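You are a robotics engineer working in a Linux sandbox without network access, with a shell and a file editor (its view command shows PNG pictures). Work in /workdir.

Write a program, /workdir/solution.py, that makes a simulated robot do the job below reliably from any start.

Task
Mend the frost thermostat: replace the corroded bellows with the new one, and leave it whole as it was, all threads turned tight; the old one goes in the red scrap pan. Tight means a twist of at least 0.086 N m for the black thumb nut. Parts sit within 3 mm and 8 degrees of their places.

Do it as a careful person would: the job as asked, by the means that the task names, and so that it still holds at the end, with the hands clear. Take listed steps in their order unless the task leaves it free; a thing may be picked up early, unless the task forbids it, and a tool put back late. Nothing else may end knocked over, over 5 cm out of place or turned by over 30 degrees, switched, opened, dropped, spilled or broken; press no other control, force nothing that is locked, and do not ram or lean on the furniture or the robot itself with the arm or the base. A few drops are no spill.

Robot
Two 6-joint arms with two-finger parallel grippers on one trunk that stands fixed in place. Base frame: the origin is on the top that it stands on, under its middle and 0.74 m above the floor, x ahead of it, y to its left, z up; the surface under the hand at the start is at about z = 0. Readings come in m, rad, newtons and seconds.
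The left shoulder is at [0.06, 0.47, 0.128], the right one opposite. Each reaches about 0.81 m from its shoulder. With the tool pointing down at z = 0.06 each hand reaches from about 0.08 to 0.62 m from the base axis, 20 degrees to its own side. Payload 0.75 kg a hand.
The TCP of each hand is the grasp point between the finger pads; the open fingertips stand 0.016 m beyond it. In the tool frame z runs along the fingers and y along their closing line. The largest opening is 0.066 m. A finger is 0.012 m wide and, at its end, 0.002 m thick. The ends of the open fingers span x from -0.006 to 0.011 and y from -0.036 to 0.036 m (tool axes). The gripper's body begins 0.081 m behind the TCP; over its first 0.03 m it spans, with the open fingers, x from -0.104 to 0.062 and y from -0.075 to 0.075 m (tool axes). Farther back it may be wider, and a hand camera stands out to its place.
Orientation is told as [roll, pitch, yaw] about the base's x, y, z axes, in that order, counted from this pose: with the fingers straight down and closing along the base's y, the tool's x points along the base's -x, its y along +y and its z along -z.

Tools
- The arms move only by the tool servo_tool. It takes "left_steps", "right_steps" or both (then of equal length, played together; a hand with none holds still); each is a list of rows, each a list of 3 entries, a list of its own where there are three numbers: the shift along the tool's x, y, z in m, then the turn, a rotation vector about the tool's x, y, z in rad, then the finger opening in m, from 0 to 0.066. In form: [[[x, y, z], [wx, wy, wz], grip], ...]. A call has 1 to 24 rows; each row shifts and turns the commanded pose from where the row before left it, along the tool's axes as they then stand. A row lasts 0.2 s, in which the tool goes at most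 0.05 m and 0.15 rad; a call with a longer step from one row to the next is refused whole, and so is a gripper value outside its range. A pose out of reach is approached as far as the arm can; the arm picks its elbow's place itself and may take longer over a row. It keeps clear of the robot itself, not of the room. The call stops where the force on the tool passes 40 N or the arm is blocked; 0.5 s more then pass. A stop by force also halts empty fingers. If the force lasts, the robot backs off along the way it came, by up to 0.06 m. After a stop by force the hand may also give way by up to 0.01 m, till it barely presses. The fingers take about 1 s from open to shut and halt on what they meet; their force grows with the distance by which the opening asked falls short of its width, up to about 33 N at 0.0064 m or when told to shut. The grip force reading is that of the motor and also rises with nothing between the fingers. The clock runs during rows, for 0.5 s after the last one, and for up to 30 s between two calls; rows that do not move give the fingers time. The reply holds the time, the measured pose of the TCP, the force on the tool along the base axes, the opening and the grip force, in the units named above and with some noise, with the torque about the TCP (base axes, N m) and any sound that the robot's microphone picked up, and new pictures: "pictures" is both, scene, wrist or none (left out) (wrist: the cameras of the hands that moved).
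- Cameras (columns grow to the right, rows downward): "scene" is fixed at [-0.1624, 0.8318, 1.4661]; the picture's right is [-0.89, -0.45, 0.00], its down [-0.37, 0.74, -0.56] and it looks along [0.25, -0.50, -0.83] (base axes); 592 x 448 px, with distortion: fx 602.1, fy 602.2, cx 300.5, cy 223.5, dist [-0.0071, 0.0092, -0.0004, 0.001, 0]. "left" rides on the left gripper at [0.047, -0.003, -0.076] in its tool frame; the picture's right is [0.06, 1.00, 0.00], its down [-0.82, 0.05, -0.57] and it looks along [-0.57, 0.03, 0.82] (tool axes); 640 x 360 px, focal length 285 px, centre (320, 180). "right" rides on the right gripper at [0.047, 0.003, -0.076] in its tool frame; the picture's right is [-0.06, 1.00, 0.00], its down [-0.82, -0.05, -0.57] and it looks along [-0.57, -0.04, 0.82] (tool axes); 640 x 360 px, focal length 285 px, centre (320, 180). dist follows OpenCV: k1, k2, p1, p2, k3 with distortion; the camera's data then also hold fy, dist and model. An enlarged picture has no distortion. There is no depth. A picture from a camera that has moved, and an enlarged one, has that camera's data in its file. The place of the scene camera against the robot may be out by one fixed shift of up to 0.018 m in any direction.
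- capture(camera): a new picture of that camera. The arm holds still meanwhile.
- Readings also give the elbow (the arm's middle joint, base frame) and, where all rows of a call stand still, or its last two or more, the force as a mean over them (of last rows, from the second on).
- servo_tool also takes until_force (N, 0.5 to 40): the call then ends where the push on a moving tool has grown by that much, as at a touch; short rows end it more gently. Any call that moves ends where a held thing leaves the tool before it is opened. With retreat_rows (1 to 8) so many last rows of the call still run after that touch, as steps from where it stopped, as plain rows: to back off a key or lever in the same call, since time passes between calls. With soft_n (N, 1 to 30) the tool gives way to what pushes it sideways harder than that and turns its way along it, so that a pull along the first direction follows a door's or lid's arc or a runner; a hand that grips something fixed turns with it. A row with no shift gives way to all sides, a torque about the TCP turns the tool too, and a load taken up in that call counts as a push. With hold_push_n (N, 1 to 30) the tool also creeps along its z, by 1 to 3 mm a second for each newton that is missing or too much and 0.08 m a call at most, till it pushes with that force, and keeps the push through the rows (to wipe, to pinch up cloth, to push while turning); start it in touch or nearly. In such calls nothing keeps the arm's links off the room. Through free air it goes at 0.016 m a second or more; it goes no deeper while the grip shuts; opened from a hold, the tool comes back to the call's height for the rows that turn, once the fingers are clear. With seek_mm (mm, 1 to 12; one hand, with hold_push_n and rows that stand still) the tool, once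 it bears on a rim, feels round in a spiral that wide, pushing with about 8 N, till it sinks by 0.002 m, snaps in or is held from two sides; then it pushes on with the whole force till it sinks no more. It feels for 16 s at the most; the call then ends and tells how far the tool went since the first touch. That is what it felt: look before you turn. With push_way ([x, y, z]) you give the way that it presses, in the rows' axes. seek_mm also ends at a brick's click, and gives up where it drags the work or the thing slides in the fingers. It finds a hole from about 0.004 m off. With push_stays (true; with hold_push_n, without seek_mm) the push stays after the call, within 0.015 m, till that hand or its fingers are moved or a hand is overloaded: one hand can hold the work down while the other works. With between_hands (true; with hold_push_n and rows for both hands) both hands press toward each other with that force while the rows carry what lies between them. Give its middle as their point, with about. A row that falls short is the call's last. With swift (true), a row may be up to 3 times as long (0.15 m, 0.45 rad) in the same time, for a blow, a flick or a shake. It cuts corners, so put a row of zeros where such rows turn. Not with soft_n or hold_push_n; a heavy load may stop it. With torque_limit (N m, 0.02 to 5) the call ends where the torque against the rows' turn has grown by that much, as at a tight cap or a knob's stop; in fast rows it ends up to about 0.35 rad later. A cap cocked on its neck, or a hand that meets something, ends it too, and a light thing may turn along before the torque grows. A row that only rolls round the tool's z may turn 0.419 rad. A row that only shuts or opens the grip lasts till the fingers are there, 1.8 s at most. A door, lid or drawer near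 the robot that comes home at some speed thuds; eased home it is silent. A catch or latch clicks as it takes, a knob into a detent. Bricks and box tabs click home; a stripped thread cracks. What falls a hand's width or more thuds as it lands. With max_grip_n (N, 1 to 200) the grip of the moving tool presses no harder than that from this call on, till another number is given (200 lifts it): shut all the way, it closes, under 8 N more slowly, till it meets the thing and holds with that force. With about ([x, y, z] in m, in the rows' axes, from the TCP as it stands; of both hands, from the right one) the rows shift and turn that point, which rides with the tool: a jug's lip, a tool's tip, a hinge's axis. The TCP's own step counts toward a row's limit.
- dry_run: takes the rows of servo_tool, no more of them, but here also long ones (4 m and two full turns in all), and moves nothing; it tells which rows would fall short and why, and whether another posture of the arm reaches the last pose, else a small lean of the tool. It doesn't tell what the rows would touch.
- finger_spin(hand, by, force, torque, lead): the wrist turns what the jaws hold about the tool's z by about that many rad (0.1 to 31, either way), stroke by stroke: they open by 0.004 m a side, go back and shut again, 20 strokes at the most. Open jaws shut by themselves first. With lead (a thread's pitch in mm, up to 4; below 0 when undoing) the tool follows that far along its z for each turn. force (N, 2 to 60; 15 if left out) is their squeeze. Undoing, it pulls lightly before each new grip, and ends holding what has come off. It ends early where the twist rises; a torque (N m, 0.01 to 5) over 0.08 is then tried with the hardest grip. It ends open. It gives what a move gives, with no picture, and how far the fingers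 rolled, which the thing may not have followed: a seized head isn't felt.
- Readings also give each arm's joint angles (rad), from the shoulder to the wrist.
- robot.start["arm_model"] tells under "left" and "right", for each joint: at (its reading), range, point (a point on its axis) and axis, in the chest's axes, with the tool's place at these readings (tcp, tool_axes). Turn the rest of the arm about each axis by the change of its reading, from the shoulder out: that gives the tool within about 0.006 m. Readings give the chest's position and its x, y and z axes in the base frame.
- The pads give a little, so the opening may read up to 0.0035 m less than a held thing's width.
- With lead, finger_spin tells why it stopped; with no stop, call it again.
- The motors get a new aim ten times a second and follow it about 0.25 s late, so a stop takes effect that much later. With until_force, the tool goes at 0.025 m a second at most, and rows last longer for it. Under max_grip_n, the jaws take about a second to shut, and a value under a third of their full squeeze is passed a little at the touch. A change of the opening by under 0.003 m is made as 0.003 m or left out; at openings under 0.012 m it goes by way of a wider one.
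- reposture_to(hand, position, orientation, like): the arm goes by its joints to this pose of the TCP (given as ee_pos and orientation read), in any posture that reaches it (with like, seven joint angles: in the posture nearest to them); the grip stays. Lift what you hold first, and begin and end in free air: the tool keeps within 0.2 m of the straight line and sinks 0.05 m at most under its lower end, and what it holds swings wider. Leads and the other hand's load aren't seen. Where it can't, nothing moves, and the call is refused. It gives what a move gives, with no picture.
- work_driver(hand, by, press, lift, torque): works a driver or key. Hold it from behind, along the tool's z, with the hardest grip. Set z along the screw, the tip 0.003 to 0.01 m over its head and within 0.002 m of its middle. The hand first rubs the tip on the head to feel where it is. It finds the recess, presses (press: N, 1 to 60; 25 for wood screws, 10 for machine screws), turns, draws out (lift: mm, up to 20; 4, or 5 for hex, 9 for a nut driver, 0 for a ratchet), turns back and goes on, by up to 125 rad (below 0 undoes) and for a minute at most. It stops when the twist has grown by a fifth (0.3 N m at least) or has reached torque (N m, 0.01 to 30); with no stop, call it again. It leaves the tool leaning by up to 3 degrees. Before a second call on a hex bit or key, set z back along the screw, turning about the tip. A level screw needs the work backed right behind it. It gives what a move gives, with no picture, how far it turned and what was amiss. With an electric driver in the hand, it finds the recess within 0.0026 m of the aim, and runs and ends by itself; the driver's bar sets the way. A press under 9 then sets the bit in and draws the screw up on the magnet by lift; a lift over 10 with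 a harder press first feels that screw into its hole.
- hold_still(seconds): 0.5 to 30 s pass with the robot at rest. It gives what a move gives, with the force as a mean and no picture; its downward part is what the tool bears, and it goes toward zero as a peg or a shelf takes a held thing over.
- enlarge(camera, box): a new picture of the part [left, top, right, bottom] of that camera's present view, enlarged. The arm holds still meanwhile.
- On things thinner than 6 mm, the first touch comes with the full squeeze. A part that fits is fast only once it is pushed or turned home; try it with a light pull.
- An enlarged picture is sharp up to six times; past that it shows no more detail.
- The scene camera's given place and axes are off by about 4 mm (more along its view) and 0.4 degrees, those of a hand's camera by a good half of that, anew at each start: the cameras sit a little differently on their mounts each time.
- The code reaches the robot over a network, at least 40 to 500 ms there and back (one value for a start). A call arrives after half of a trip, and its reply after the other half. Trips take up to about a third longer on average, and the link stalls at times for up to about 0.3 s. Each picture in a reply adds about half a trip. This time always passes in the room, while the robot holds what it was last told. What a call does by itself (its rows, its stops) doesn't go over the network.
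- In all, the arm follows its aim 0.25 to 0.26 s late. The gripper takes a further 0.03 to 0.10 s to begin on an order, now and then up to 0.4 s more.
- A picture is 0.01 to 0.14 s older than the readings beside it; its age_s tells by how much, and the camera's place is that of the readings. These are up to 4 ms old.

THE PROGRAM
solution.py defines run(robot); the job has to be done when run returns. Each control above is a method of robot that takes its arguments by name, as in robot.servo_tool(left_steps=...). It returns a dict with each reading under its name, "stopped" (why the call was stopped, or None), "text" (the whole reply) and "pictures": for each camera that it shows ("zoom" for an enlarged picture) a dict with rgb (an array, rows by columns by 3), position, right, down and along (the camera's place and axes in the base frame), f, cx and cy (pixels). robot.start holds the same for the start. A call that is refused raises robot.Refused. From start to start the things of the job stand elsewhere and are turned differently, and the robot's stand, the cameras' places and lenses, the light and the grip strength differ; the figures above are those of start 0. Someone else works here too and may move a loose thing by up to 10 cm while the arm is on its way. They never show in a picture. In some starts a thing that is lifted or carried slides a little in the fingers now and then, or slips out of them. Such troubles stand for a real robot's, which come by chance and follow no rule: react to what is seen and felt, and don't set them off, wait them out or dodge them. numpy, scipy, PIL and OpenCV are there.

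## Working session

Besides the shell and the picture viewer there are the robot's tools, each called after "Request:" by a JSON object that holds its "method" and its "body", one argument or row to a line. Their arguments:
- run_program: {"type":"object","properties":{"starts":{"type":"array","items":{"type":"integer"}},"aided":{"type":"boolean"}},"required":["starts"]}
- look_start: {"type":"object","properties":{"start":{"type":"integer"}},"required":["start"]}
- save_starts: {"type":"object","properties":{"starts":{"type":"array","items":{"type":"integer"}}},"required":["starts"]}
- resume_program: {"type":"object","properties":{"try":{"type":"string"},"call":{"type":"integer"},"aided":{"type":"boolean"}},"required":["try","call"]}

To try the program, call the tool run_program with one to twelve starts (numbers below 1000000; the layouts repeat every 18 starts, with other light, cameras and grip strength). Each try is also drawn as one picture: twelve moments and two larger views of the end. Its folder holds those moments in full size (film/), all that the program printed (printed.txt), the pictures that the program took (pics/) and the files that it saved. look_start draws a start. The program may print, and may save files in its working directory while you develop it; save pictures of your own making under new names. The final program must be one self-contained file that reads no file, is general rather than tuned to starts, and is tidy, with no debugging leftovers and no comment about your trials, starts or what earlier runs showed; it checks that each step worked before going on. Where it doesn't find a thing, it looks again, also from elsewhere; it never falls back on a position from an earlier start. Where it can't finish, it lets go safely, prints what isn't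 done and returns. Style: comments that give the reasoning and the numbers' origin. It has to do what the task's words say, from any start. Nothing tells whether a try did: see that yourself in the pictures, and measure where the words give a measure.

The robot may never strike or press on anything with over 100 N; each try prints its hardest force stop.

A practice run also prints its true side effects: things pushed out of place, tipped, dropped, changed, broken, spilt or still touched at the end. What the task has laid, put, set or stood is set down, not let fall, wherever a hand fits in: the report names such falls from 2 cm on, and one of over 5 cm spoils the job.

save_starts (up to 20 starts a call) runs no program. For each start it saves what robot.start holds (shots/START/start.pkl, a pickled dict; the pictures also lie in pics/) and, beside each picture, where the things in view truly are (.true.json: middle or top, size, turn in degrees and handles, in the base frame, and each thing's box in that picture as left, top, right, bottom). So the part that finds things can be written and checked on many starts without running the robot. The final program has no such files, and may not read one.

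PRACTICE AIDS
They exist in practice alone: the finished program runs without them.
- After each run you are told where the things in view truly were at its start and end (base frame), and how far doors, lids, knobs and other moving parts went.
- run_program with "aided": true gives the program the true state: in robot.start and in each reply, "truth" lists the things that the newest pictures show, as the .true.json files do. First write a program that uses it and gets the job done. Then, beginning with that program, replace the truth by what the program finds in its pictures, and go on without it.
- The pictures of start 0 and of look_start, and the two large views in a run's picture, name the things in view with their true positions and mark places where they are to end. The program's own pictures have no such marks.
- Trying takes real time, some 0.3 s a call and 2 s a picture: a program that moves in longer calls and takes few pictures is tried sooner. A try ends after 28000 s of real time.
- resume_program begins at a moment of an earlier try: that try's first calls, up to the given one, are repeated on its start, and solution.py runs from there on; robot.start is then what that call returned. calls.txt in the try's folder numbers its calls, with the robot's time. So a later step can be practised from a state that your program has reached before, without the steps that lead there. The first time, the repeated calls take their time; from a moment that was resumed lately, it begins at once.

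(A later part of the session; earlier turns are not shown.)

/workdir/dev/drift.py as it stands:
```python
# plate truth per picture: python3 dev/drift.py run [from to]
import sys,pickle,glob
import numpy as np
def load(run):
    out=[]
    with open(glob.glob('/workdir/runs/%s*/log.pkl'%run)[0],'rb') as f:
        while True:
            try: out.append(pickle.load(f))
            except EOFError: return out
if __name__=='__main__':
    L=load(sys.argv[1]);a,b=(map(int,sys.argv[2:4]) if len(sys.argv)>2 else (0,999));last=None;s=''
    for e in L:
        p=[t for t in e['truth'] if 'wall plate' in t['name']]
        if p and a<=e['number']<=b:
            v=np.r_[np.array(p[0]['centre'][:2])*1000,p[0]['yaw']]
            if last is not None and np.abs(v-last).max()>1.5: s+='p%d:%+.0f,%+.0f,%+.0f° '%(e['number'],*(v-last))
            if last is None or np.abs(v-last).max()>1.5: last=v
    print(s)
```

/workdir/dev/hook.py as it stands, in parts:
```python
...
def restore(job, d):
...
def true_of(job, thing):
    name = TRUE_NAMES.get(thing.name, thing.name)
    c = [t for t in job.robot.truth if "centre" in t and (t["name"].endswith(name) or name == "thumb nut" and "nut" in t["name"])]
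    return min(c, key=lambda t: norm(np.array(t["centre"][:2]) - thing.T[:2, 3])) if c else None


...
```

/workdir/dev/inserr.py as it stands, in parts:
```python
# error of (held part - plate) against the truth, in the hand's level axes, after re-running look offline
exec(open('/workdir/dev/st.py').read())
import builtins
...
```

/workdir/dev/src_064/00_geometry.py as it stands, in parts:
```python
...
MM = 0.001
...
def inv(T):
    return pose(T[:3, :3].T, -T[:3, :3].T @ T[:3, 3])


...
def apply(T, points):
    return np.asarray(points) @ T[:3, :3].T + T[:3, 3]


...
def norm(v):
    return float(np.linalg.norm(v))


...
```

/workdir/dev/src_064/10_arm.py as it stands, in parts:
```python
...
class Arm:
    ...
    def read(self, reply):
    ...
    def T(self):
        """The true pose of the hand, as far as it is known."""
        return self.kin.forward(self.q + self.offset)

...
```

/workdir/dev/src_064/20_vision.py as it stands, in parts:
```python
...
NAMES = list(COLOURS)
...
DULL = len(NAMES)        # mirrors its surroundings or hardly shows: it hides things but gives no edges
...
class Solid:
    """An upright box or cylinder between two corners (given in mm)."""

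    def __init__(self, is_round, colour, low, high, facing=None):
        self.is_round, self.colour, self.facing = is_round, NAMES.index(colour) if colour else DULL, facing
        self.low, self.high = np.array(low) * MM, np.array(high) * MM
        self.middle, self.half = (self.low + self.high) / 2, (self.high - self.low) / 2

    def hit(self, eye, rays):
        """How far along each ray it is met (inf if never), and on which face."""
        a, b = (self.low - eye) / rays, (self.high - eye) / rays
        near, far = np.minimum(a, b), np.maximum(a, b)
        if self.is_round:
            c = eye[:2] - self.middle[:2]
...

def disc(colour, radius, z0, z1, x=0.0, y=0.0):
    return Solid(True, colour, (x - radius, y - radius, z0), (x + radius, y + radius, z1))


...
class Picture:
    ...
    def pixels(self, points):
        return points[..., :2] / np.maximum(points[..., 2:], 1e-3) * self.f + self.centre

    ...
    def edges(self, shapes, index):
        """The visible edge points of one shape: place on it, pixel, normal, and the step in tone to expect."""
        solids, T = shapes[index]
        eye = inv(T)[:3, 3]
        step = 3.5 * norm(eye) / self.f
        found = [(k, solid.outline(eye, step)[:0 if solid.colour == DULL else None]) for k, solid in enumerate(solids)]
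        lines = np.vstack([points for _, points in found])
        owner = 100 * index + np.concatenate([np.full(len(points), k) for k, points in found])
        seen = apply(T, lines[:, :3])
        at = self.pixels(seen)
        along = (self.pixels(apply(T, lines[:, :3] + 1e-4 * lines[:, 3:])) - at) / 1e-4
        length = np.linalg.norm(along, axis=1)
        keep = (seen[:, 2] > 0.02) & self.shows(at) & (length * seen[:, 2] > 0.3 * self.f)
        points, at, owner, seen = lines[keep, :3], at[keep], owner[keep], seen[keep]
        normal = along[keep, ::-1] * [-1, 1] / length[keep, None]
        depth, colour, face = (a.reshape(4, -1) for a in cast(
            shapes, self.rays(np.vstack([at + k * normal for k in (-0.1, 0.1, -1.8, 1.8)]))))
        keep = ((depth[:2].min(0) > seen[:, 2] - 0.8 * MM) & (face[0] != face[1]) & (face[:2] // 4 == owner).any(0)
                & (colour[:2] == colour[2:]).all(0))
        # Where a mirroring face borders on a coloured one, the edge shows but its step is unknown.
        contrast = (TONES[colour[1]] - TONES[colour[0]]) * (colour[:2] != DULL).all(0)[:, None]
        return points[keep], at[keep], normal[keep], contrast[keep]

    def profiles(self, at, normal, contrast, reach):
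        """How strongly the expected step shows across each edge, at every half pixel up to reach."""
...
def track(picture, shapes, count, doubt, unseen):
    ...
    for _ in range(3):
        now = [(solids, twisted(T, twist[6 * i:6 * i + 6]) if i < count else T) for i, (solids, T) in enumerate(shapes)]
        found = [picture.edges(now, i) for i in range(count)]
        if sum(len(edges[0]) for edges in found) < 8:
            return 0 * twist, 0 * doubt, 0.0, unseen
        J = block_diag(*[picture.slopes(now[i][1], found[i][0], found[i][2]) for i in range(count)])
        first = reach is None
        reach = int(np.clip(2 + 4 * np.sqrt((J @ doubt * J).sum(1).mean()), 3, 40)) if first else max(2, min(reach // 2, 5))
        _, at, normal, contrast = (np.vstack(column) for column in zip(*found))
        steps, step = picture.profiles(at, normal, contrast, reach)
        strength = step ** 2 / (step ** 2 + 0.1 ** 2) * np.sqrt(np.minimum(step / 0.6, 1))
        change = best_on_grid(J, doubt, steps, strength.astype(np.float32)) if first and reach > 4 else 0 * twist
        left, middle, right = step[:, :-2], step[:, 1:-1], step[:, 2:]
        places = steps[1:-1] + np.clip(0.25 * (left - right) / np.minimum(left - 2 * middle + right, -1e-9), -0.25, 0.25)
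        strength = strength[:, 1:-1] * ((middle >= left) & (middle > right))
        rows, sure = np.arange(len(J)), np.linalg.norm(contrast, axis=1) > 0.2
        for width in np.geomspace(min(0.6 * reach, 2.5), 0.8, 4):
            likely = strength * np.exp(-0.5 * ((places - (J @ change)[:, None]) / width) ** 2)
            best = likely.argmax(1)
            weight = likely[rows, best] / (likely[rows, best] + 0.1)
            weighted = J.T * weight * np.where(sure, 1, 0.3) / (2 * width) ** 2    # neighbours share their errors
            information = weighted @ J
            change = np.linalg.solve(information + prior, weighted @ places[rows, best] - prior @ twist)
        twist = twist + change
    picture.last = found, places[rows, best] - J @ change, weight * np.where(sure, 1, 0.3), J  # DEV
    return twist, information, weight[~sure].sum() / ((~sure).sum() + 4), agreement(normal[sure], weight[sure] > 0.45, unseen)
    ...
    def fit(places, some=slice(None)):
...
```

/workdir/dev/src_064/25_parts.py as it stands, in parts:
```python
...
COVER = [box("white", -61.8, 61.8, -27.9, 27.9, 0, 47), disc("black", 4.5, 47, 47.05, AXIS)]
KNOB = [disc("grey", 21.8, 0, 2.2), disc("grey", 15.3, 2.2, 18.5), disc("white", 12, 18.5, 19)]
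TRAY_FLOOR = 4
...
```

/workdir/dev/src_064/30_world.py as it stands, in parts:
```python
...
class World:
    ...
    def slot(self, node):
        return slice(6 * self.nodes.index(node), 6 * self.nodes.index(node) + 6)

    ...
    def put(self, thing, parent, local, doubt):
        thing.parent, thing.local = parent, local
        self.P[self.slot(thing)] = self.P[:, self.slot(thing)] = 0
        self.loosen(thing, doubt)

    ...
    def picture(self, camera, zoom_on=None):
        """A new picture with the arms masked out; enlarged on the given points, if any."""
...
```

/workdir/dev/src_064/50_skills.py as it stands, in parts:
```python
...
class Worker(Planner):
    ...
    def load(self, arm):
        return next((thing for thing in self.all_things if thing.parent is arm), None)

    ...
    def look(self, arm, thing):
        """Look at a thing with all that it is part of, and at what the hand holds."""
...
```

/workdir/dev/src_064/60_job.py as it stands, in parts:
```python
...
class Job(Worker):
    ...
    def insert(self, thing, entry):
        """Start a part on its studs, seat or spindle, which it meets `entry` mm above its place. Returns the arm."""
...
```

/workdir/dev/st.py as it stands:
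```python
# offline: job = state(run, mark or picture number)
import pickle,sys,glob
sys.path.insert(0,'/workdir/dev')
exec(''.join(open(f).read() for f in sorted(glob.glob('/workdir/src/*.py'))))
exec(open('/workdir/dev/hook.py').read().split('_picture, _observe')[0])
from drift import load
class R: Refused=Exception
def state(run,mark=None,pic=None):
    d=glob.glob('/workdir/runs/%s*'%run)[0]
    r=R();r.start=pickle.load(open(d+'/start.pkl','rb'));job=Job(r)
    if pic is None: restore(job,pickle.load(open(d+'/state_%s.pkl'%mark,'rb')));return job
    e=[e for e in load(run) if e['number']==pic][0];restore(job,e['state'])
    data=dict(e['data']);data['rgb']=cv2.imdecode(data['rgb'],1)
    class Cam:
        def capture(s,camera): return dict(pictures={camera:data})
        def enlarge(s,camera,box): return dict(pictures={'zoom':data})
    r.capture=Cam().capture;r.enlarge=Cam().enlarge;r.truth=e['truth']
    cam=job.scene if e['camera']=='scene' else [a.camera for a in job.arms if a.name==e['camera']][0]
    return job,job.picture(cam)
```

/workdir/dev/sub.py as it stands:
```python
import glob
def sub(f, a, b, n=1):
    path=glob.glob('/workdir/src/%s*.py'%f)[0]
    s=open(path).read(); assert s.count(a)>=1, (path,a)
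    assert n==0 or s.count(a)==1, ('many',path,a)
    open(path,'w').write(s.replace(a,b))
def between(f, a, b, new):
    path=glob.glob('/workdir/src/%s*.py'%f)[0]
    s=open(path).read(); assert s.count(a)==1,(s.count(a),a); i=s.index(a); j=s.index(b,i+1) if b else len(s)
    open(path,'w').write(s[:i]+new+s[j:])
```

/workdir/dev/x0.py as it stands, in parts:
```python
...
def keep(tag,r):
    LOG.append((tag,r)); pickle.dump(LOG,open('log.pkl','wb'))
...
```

View /tmp/m.jpg

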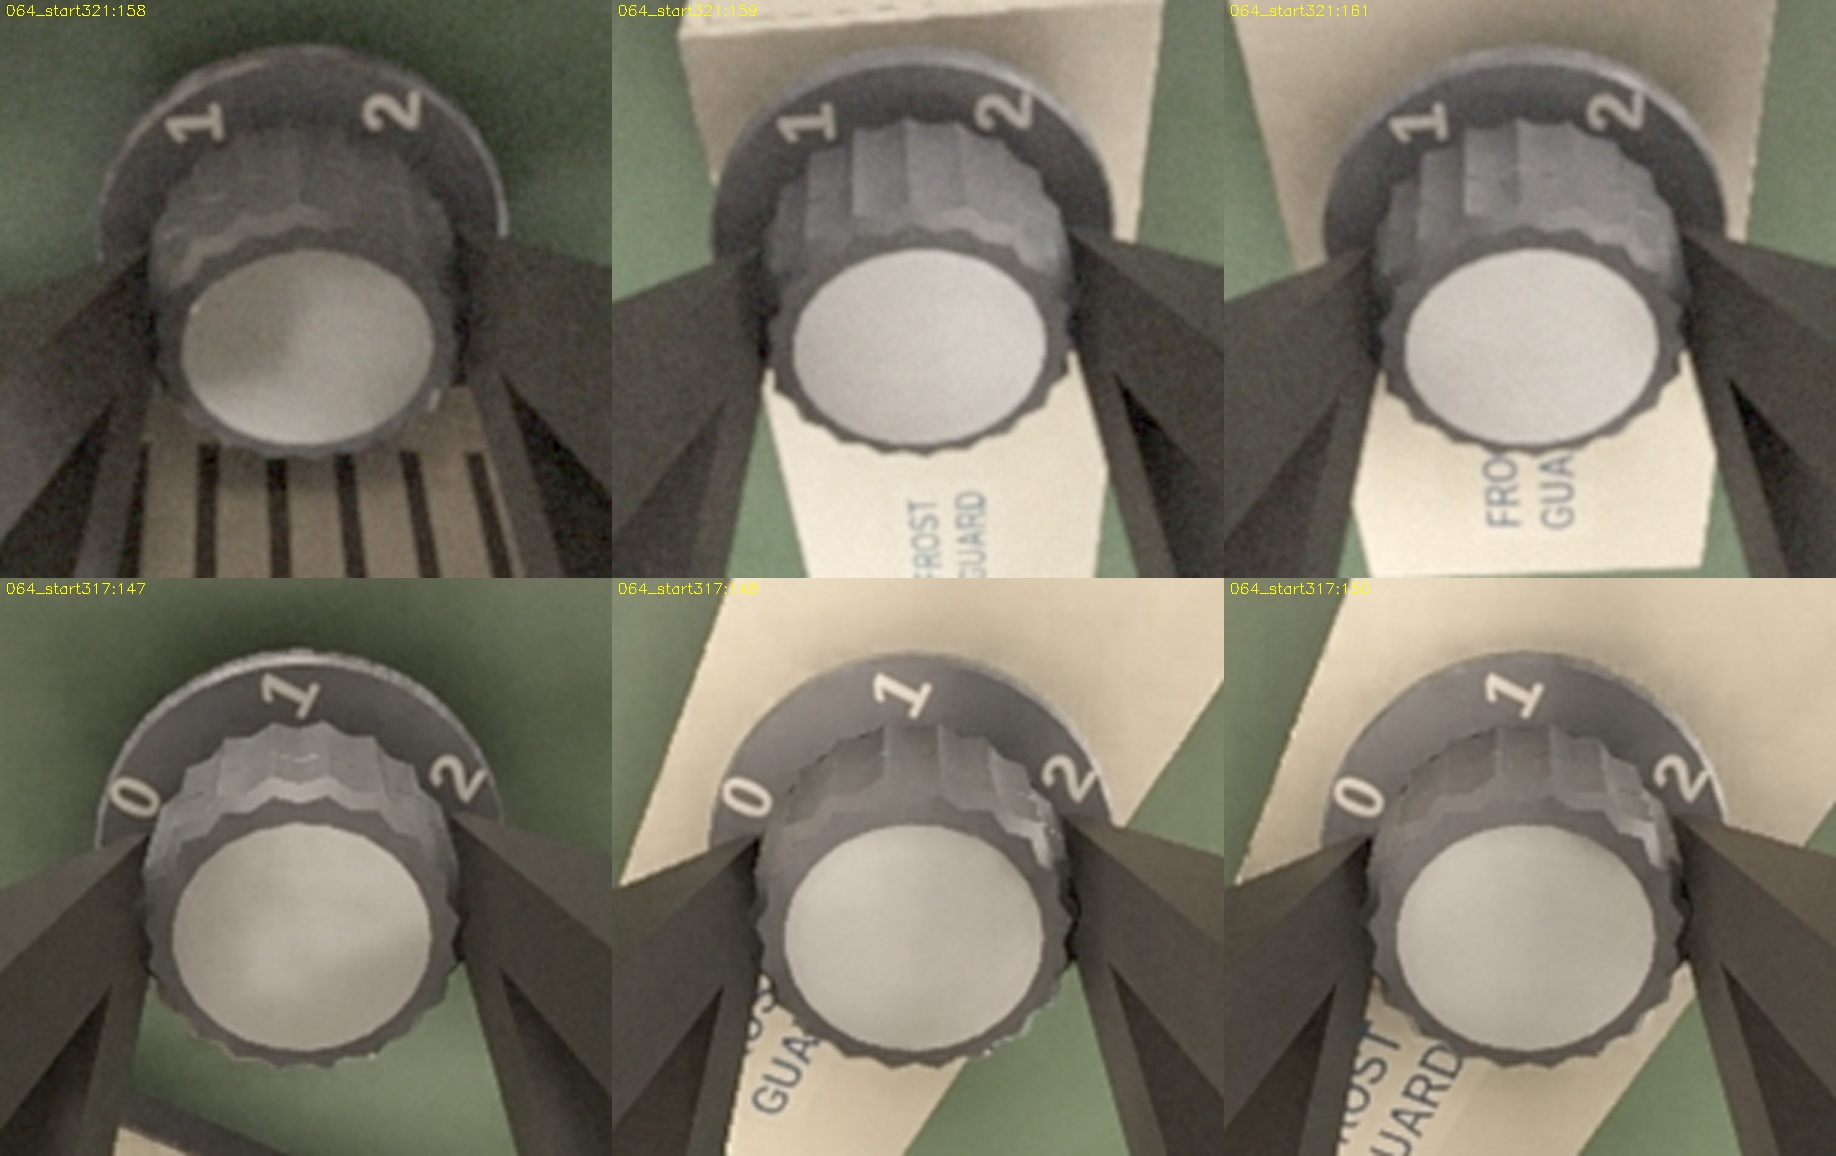

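```bash
cd /workdir; python3 - <<'E'
import sys; sys.path.insert(0,'/workdir/dev')
from sub import *
sub('20','''    """An upright box or cylinder between two corners (given in mm)."""

    def __init__(self, is_round, colour, low, high, facing=None):
        self.is_round, self.colour, self.facing = is_round, NAMES.index(colour) if colour else DULL, facing
''','''    """An upright box or cylinder between two corners. Chamfers or flutes make its edges vague by `blur`; all in mm."""

    def __init__(self, is_round, colour, low, high, facing=None, blur=0.0):
        self.is_round, self.colour, self.facing, self.blur = is_round, NAMES.index(colour) if colour else DULL, facing, blur * MM
''')
sub('20','''def disc(colour, radius, z0, z1, x=0.0, y=0.0):
    return Solid(True, colour, (x - radius, y - radius, z0), (x + radius, y + radius, z1))''','''def disc(colour, radius, z0, z1, x=0.0, y=0.0, blur=0.0):
    return Solid(True, colour, (x - radius, y - radius, z0), (x + radius, y + radius, z1), blur=blur)''')
sub('20','''place on it, pixel, normal, and the step in tone to expect."""''','''place on it, pixel, normal, the step in tone to expect, and its blur in pixels."""''')
sub('20','''        return points[keep], at[keep], normal[keep], contrast[keep]''','''        blur = np.array([solid.blur for solid in solids])[owner % 100] * self.f / seen[:, 2]
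        return points[keep], at[keep], normal[keep], contrast[keep], blur[keep]''')
sub('20','''        _, at, normal, contrast = (np.vstack(column) for column in zip(*found))
''','''        _, at, normal, contrast, blur = (np.concatenate(column) for column in zip(*found))
''')
sub('20','''        steps, step = picture.profiles(at, normal, contrast, reach)''','''        steps, step = picture.profiles(at, normal, contrast, max(reach, int(2 * blur.max()) + 1))''')
sub('20','''            likely = strength * np.exp(-0.5 * ((places - (J @ change)[:, None]) / width) ** 2)''','''            width = np.hypot(width, blur)
            likely = strength * np.exp(-0.5 * ((places - (J @ change)[:, None]) / width[:, None]) ** 2)''')
sub('25','''KNOB = [disc("grey", 21.8, 0, 2.2), disc("grey", 15.3, 2.2, 18.5), disc("white", 12, 18.5, 19)]''','''KNOB = [disc("grey", 21.3, 0, 2.2, blur=1), disc("grey", 15.3, 2.2, 18.5, blur=0.4), disc("white", 12, 18.5, 19)]''')
E
cat > dev/knobseq.py <<'E'
# replay the held knob's looks in sequence (own knob pose, logged arm and plate) and compare with the truth
exec(open('/workdir/dev/st.py').read())
import builtins, os
print=lambda *a,**k:None
exec(os.environ.get('PATCH',''))
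allerr=[]
for run in sys.argv[1:]:
    L=pickle.load(open('/tmp/knob_%s.pkl'%run,'rb')) if os.path.exists('/tmp/knob_%s.pkl'%run) else None
    d=glob.glob('/workdir/runs/%s*'%run)[0]
    r=R();r.start=pickle.load(open(d+'/start.pkl','rb'));job=Job(r); thing=job.knob
    if L is None:
        L=load(run); L=L[len(L)//2:]; keep=[]
        for e in L:
            restore(job,e['state'])
            if thing.parent in job.arms and e['camera']==thing.parent.name: keep.append(e)
            elif keep: break
        L=keep; pickle.dump(L,open('/tmp/knob_%s.pkl'%run,'wb'))
    out=[]; own=None
    for e in L[:8]:
        restore(job,e['state']); s=job.slot(thing)
        if own is not None: job.put(thing,thing.parent,own[0],own[1])
        data=dict(e['data']);data['rgb']=cv2.imdecode(data['rgb'],1)
        r.capture=lambda camera:dict(pictures={camera:data}); r.truth=e['truth']
        arm=thing.parent
        off=(inv(job.plate.T@thing.home)@thing.T)[:3,3]
        try: p=job.look(arm,job.plate if norm(off[:2])<.08 else thing)
        except Trouble: pass
        own=thing.local,job.P[s,s].copy()
        sh=job.fit(p,[thing],0.8).share
        t,p_=true_of(job,thing),true_of(job,job.plate)
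        if t is None or p_ is None or norm(off[:2])>0.006: out.append("(%.2f)"%sh); continue
        est=apply(thing.T,[0,0,.0095])-job.plate.T[:3,3]; tru=np.array(t['centre'])-np.r_[p_['centre'][:2],0]
        az=arm.camera.T[:3,2]*[1,1,0];az/=norm(az); err=(est-tru)*1000
        err=[err@az,err@np.cross([0,0,1],az),err[2]]; allerr.append(err)
        out.append("%.1f,%.1f,%.1f (%.2f)"%(*err,sh))
    if not os.environ.get('Q'): builtins.print(run,' | '.join(out))
builtins.print('mean',np.mean(allerr,0),'rms',np.sqrt(np.mean(np.square(allerr),0)))
E
export OMP_NUM_THREADS=1; python3 dev/knobseq.py $(ls runs | grep -E "^06[234]")
```

```text
062_start200 
062_start202 (0.98) | -0.3,-0.8,-0.1 (0.98) | 0.1,-0.2,-0.6 (0.98) | -0.5,-0.2,0.0 (0.77) | 0.5,-0.6,-0.0 (0.79) | 1.0,-0.0,0.2 (0.92)
062_start204 (0.96) | -1.3,-0.3,0.0 (0.98) | -1.3,0.2,-0.6 (0.98) | -1.3,0.1,-0.8 (0.98) | 0.1,0.3,-0.1 (0.98)
062_start205 (0.97) | -0.9,-0.0,1.0 (0.97) | -0.3,-0.2,1.3 (0.98) | 1.0,0.2,0.6 (0.98)
063_start206 (0.97) | -0.1,0.3,0.8 (0.98) | -0.1,0.2,-0.4 (0.97) | -0.0,-0.0,-0.3 (0.98) | 0.2,0.2,-0.6 (0.94) | -0.4,-0.0,-0.3 (0.97) | 0.8,-0.7,-0.6 (0.95) | -0.0,-0.3,-0.7 (0.98)
063_start207 (0.98) | -0.5,-0.5,-0.1 (0.98) | -0.2,-0.1,-0.1 (0.98) | 0.7,-0.4,-0.3 (0.93) | 0.7,-0.2,-0.4 (0.97)
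063_start208 (0.98) | (0.98) | -1.1,0.0,-0.6 (0.98) | -0.2,0.0,-0.3 (0.98)
063_start209 (0.95) | (0.98) | 0.0,-0.1,-0.4 (0.98) | 0.1,0.3,-0.0 (0.98)
063_start210 (0.94) | (0.98) | -0.1,-0.3,-0.3 (0.98) | -0.5,0.4,0.4 (0.98) | -0.1,-0.1,0.3 (0.98)
063_start212 (0.92) | (0.97) | -0.1,0.2,0.0 (0.98) | -0.0,-0.0,0.3 (0.98)
063_start215 
063_start218 (0.98) | -0.1,-0.8,-0.1 (0.86) | -0.1,-1.0,-0.7 (0.87) | 0.0,-0.7,-1.5 (0.88)
064_start306 (0.92) | (0.98) | -0.0,1.0,-0.3 (0.98) | -1.1,1.1,-1.6 (0.97)
064_start307 (0.91) | -0.7,-0.5,0.5 (0.94) | -1.1,-1.0,-0.2 (0.90) | -0.7,0.5,0.0 (0.96)
064_start309 
064_start311 (0.95) | (0.98) | 0.3,1.0,0.0 (0.98) | -0.7,0.3,0.0 (0.97) | -1.0,-0.1,-0.1 (0.97) | -1.2,-0.1,-0.5 (0.98)
064_start312 (0.93) | -0.3,0.7,-0.1 (0.95) | -0.2,0.2,-0.8 (0.96) | 0.1,0.3,-0.4 (0.94)
064_start317 (0.95) | -0.2,0.1,0.4 (0.95) | -0.6,0.4,0.2 (0.97) | -0.5,0.5,-0.5 (0.98)
064_start319 (0.96) | (0.97) | -0.7,0.4,-0.4 (0.98) | 0.2,0.7,0.5 (0.96)
064_start321 (0.74) | (0.98) | 0.2,-0.1,-0.2 (0.98) | 0.3,0.6,-1.0 (0.98) | -0.2,-0.2,-0.8 (0.98) | 0.3,-0.3,-0.9 (0.98) | 1.0,-0.8,-1.0 (0.98) | 0.8,-0.5,-1.0 (0.98)
064_start322 (0.94) | (0.98) | -0.5,0.3,-0.2 (0.98) | -0.1,-0.6,-0.9 (0.77) | 1.0,-0.4,-1.3 (0.76) | 0.6,-1.3,-1.7 (0.94) | 1.7,-0.3,-2.1 (0.95) | 1.5,-1.2,-1.9 (0.96)
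064_start323 (0.98) | 0.4,0.1,0.4 (0.98) | 0.9,0.4,0.2 (0.98) | -0.1,0.1,-0.0 (0.98)
mean [-0.06 -0.06 -0.31] rms [0.67 0.5  0.71]
```

```bash
cd /workdir; export OMP_NUM_THREADS=1; R=$(ls runs | grep -E "^06[234]"); for k in 5 25 100; do echo k=$k; Q=1 PATCH="_p=Worker.play_of
Worker.play_of=lambda s,t:$k*_p(s,t)" python3 dev/knobseq.py $R; done;  PATCH="_p=Worker.play_of
Worker.play_of=lambda s,t:25*_p(s,t)" python3 dev/knobseq.py 064_start322 062_start202 064_start321
```

```text
k=5
mean [-0.01 -0.06 -0.42] rms [0.65 0.5  0.77]
k=25
mean [ 0.03 -0.07 -0.49] rms [0.64 0.5  0.79]
k=100
mean [ 0.06 -0.08 -0.54] rms [0.64 0.5  0.81]
064_start322 (0.94) | (0.98) | -0.6,0.3,-0.2 (0.98) | -0.2,-0.6,-0.8 (0.98) | 1.1,-0.4,-1.5 (0.98) | 0.4,-1.3,-1.8 (0.98) | 1.4,-0.3,-2.0 (0.98) | 1.2,-1.2,-1.8 (0.98)
062_start202 (0.98) | -0.3,-0.8,-0.1 (0.98) | 0.1,-0.1,-0.6 (0.98) | -0.4,-0.2,-0.1 (0.98) | 0.5,-0.5,-0.1 (0.98) | 0.8,0.0,0.2 (0.98)
064_start321 (0.74) | (0.98) | 0.5,-0.1,-0.6 (0.98) | 0.7,0.5,-1.4 (0.98) | 0.1,-0.2,-1.1 (0.98) | 0.5,-0.4,-1.2 (0.98) | 1.2,-0.8,-1.2 (0.98) | 1.0,-0.5,-1.2 (0.98)
mean [ 0.47 -0.39 -0.92] rms [0.75 0.61 1.13]
```

```bash
cd /workdir; export OMP_NUM_THREADS=1; R=$(ls runs | grep -E "^06[34]"); (for w in nut0 nut1 ; do echo $w; python3 dev/inserr.py $w $R | cut -c5-130; done > /tmp/o1 &  for w in new bridge cover; do echo $w; python3 dev/inserr.py $w $R | cut -c5-130; done > /tmp/o2; wait); cat /tmp/o1 /tmp/o2 | grep "tilt\|^[a-z]*[01]*$"
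```

```text
nut0
start206 tilt -0 0.7,0.1,-0.1 | 0.4,-0.1,-1.0
start207 tilt 1 0.8,-1.2,-0.8 | 0.4,-1.2,-0.8 | 0.7,-1.1,-1.6
start208 tilt 0 -0.6,0.3,-0.9 | -0.7,-0.3,-1.3 | -0.2,-0.2,-1.9
start209 tilt -0 0.5,-0.3,-1.0 | 0.5,-0.5,-1.7
start210 tilt 0 0.1,-0.3,-1.9 | 0.7,0.2,-2.1 | 0.3,0.5,-1.4
start212 tilt -1 1.0,0.8,-1.3 | 1.8,-0.2,-2.7
start215 tilt -1 -0.0,0.3,-0.3 | 0.3,0.5,-0.7 | -0.2,0.5,-0.5
start218 tilt 0 -0.1,-0.3,-1.2 | 0.3,0.2,-1.5 | 0.5,-0.2,-2.0
start306 tilt -1 -0.1,-1.0,-1.1 | 0.8,-0.6,-1.2 | 1.0,0.2,-1.7
start307 tilt -1 1.0,-0.1,-0.4 | 0.9,-0.2,-0.6 | 0.6,-0.9,-1.4
start311 tilt -1 0.5,-0.9,-0.9 | 0.9,-0.5,-1.2 | 0.5,-1.0,-1.3
start312 tilt -0 0.8,1.1,-2.5 | 0.7,1.2,-3.3 | 1.6,1.4,-3.3
start317 tilt 0 0.5,0.2,-1.4 | 0.4,0.2,-1.6 | 0.7,-0.1,-1.9
start319 tilt -0 0.6,0.9,-0.4 | 0.4,0.3,-1.1 | 0.2,0.5,-1.0
start321 tilt 0 0.6,-1.1,-1.6 | 0.2,-1.4,-2.0 | 0.3,-0.0,-1.6
start323 tilt 0 0.7,0.0,-2.3 | 0.7,-0.0,-2.5 | 0.9,0.5,-2.2
nut1
start206 tilt -1 0.0,-0.2,-1.4 | 0.2,0.1,-1.3 | 0.6,0.4,-2.3
start207 tilt -1 1.0,-0.4,-1.0 | 0.8,-0.6,-1.3
start208 tilt -0 1.3,-1.1,-0.9 | 1.7,-0.6,-1.7 | 0.6,-0.5,-1.2
start209 tilt -0 0.4,0.2,-1.8 | 0.3,0.0,-2.2 | 0.8,0.1,-2.5
start210 tilt 0 0.3,-0.7,-1.0 | 0.6,-0.4,-1.5 | 1.7,-0.4,-1.5
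start212 tilt 0 1.3,0.4,-2.3 | 1.1,-0.8,-2.5
start215 tilt -1 -0.1,0.6,0.0
start218 tilt 1 -0.1,-0.5,-1.6 | 0.1,-1.2,-0.7 | 0.8,-0.7,-1.7
start306 tilt -1 0.1,0.2,-0.0 | 0.6,0.2,-0.2 | 1.5,0.3,-1.5
start307 tilt -1 0.3,0.5,-0.8 | 0.6,1.0,-1.4 | 2.0,0.8,-1.8 | 1.3,-0.2,-1.8
start311 tilt -1 0.3,-0.8,-0.9 | 0.3,-0.4,-0.9 | 0.7,-0.3,-1.6
start312 tilt 0 1.0,-0.8,-1.9 | 1.3,0.0,-1.8
start317 tilt -0 0.1,-0.0,-1.0 | 0.3,0.5,-1.9 | 0.5,0.6,-2.0
start319 tilt -0 1.0,-0.6,-1.0 | 1.3,0.2,-1.7 | 0.9,0.7,-1.8
start321 tilt -1 -0.2,-0.1,-0.5 | 0.1,0.1,-1.6 | 1.1,-0.5,-2.2
start322 tilt -0 -0.1,0.6,-0.8 | -0.4,0.2,-1.3 | 0.4,-0.2,-1.9
start323 tilt -0 -0.1,0.2,-1.1 | 0.1,0.4,-0.7 | 0.5,-1.0,-1.3
new
start207 tilt 1 -0.7,-0.7,1.2 | -1.4,0.2,1.2
start208 tilt -12 0.2,-0.3,-0.3 | -0.0,-0.5,-0.4 | 0.2,0.2,-0.0
start210 tilt -13 -0.1,-0.7,-1.1 | -0.0,-0.2,-1.2 | -0.2,0.3,-0.8
start212 tilt 0 -0.3,0.9,-0.1 | -0.5,0.7,0.6
start215 tilt -14 -0.4,0.4,0.1 | -0.6,0.0,0.3 | -0.5,-0.3,0.5
start218 tilt 1 -0.2,0.6,-0.4 | -0.4,0.3,0.2
start306 tilt 1 -0.5,0.3,0.2
start307 tilt 12 -2.1,1.1,1.3 | -2.4,0.6,1.2
start311 tilt 0 -0.8,-0.8,1.8
start312 tilt -13 -1.3,0.4,1.2 | -1.0,0.1,0.9 | 0.3,-0.3,0.7
start317 tilt 12 -0.8,0.5,-1.2 | -0.5,0.4,0.2
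start319 tilt 13 -0.4,1.1,-0.6 | -0.4,0.2,-0.3 | -0.2,0.7,0.2
start323 tilt -14 -0.8,0.8,0.4 | -0.7,0.3,0.1 | -0.8,0.8,0.6
bridge
start206 tilt 1 0.4,0.5,-1.3 | 0.2,1.2,-1.0 | 0.3,1.0,-1.8
start207 tilt -12 0.2,0.5,-1.4 | 0.6,0.1,-1.8
start208 tilt 1 0.7,-0.7,-1.2 | 0.5,-0.7,-2.2 | 0.1,-1.0,-1.9
start209 tilt 1 0.1,0.2,-1.4 | 0.2,0.2,-1.6 | 0.1,0.3,-0.6
start210 tilt 1 0.3,0.6,-1.4 | -0.3,0.6,-1.7 | -0.2,0.8,-1.8
start212 tilt 1 -0.0,0.7,-1.7 | 0.2,-0.1,-1.8 | 0.5,0.1,-1.2
start215 tilt -1 -0.5,0.3,-1.7 | -0.1,0.4,-1.4 | 0.3,0.3,-2.1
start218 tilt 0 -0.4,-0.0,-1.8 | 0.3,0.6,-1.8 | -0.0,0.2,-1.3
start306 tilt 1 -0.1,-0.1,-1.5 | 0.1,-0.5,-1.9 | 0.3,-0.5,-1.5
start307 tilt 1 0.7,0.2,-0.7 | 0.4,1.0,-1.6 | 0.5,0.3,-0.8
start311 tilt 1 0.6,0.3,-1.3 | 0.1,-0.2,-0.7 | 0.9,-0.1,-0.3
start312 tilt 1 0.7,0.6,-1.2 | 0.6,0.7,-1.3 | 0.7,0.9,-0.8
start317 tilt 1 0.2,0.7,-2.2 | 0.0,0.1,-1.6 | 0.2,0.7,-1.6
start319 tilt 2 0.5,0.1,-1.1 | -0.5,-0.4,-2.0 | 0.1,-0.2,-1.4 | -0.2,1.0,-1.9 | 0.9,0.1,-1.8
start323 tilt 1 0.6,-0.0,-1.1 | 0.3,-0.4,-0.9 | 0.5,-0.1,-0.9
cover
start206 tilt 14 -0.7,-0.2,0.6 | 0.8,-0.4,0.4
start207 tilt -1 1.0,-0.3,0.5 | 0.3,-0.2,-0.1
start208 tilt -0 -0.3,-0.3,0.9 | 0.1,0.5,1.0
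start209 tilt -1 -0.2,-0.6,-0.3 | 0.3,-0.6,-0.4
start210 tilt -15 -0.0,0.6,0.3 | 0.2,-0.2,-0.0
start212 tilt -2 0.2,0.5,1.6 | 0.3,-0.2,1.0
start218 tilt 14 -1.9,-0.5,-0.1 | -0.9,-0.1,-0.8
start306 tilt -1 -0.3,-0.9,-0.5 | -1.3,-0.0,1.1
start307 tilt -2 -1.7,0.7,0.8 | -0.5,-0.2,0.1
start311 tilt 15 -1.6,-0.8,0.1 | -0.2,-0.7,-0.4
start312 tilt 1 0.4,0.3,1.1 | 0.7,-0.6,0.6
start317 tilt -1 -1.2,-1.3,-0.5 | -0.6,-0.3,0.1
start319 tilt -0 -1.1,-0.7,-0.4 | 0.3,-0.2,1.1
start321 tilt 0 -0.5,0.0,0.4 | -0.2,-0.1,0.3
start322 tilt -16 1.1,-1.0,0.1 | 0.8,-0.1,-0.3
start323 tilt -1 -0.7,-0.3,0.4 | -0.4,-0.7,0.4
```

```bash
cd /workdir; export OMP_NUM_THREADS=1; sed -e "s#/tmp/knob_%s.pkl'%run#/tmp/%s_%s.pkl'%(W,run)#g" -e "s#thing=job.knob#thing={'knob':job.knob,'nut0':job.nuts[0],'nut1':job.nuts[1],'new':job.new,'bridge':job.bridge,'cover':job.cover}[W]#" -e "s#\[0,0,.0095\]#[0,0,dict(knob=.0095,nut0=.005,nut1=.005,new=.0105,bridge=.0175,cover=.0235)[W]]#" -e "s#^allerr=\[\]#allerr=[];W=os.environ.get('W','knob')#" -e "s#L=L\[len(L)//2:\]; keep=\[\]#c=pickle.load(open(d+'/state_%d.pkl'%dict(knob=15,nut0=11,nut1=12,new=9,bridge=10,cover=14)[W],'rb'))['call'] if os.path.exists(d+'/state_%d.pkl'%dict(knob=15,nut0=11,nut1=12,new=9,bridge=10,cover=14)[W]) else 1e9; L=[e for e in L if e['call']>c]; keep=[]#" -i dev/knobseq.py; R=$(ls runs | grep -E "^06[34]"); for W in nut0 nut1; do (for m in "7.6,0.3,9.6" "7.5,0.3,9.6" "7.4,0.3,9.6" "7.5,0.5,9.5,blur=.3" "7.4,0.5,9.5,blur=.3"; do echo $W $m $(W=$W Q=1 PATCH="NUT[0]=disc('jet',$m)" python3 dev/knobseq.py $R); done > /tmp/o_$W ) & done; wait; cat /tmp/o_nut0 /tmp/o_nut1
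```

```text
nut0 7.6,0.3,9.6 mean [ 0.52 -0.11 -1.38] rms [0.7 0.66 1.56]
nut0 7.5,0.3,9.6 mean [ 0.36 -0.12 -1.05] rms [0.58 0.66 1.26]
nut0 7.4,0.3,9.6 mean [ 0.19 -0.12 -0.72] rms [0.5 0.66 0.99]
nut0 7.5,0.5,9.5,blur=.3 mean [ 0.24 -0.12 -0.84] rms [0.5 0.66 1.08]
nut0 7.4,0.5,9.5,blur=.3 mean [ 0.13 -0.12 -0.63] rms [0.47 0.66 0.93]
nut1 7.6,0.3,9.6 mean [ 0.63 -0.11 -1.39] rms [0.84 0.54 1.5 ]
nut1 7.5,0.3,9.6 mean [ 0.45 -0.12 -1.05] rms [0.71 0.54 1.18]
nut1 7.4,0.3,9.6 mean [ 0.28 -0.12 -0.7 ] rms [0.6 0.54 0.87]
nut1 7.5,0.5,9.5,blur=.3 mean [ 0.32 -0.12 -0.82] rms [0.63 0.54 0.97]
nut1 7.4,0.5,9.5,blur=.3 mean [ 0.21 -0.12 -0.59] rms [0.57 0.54 0.78]
```

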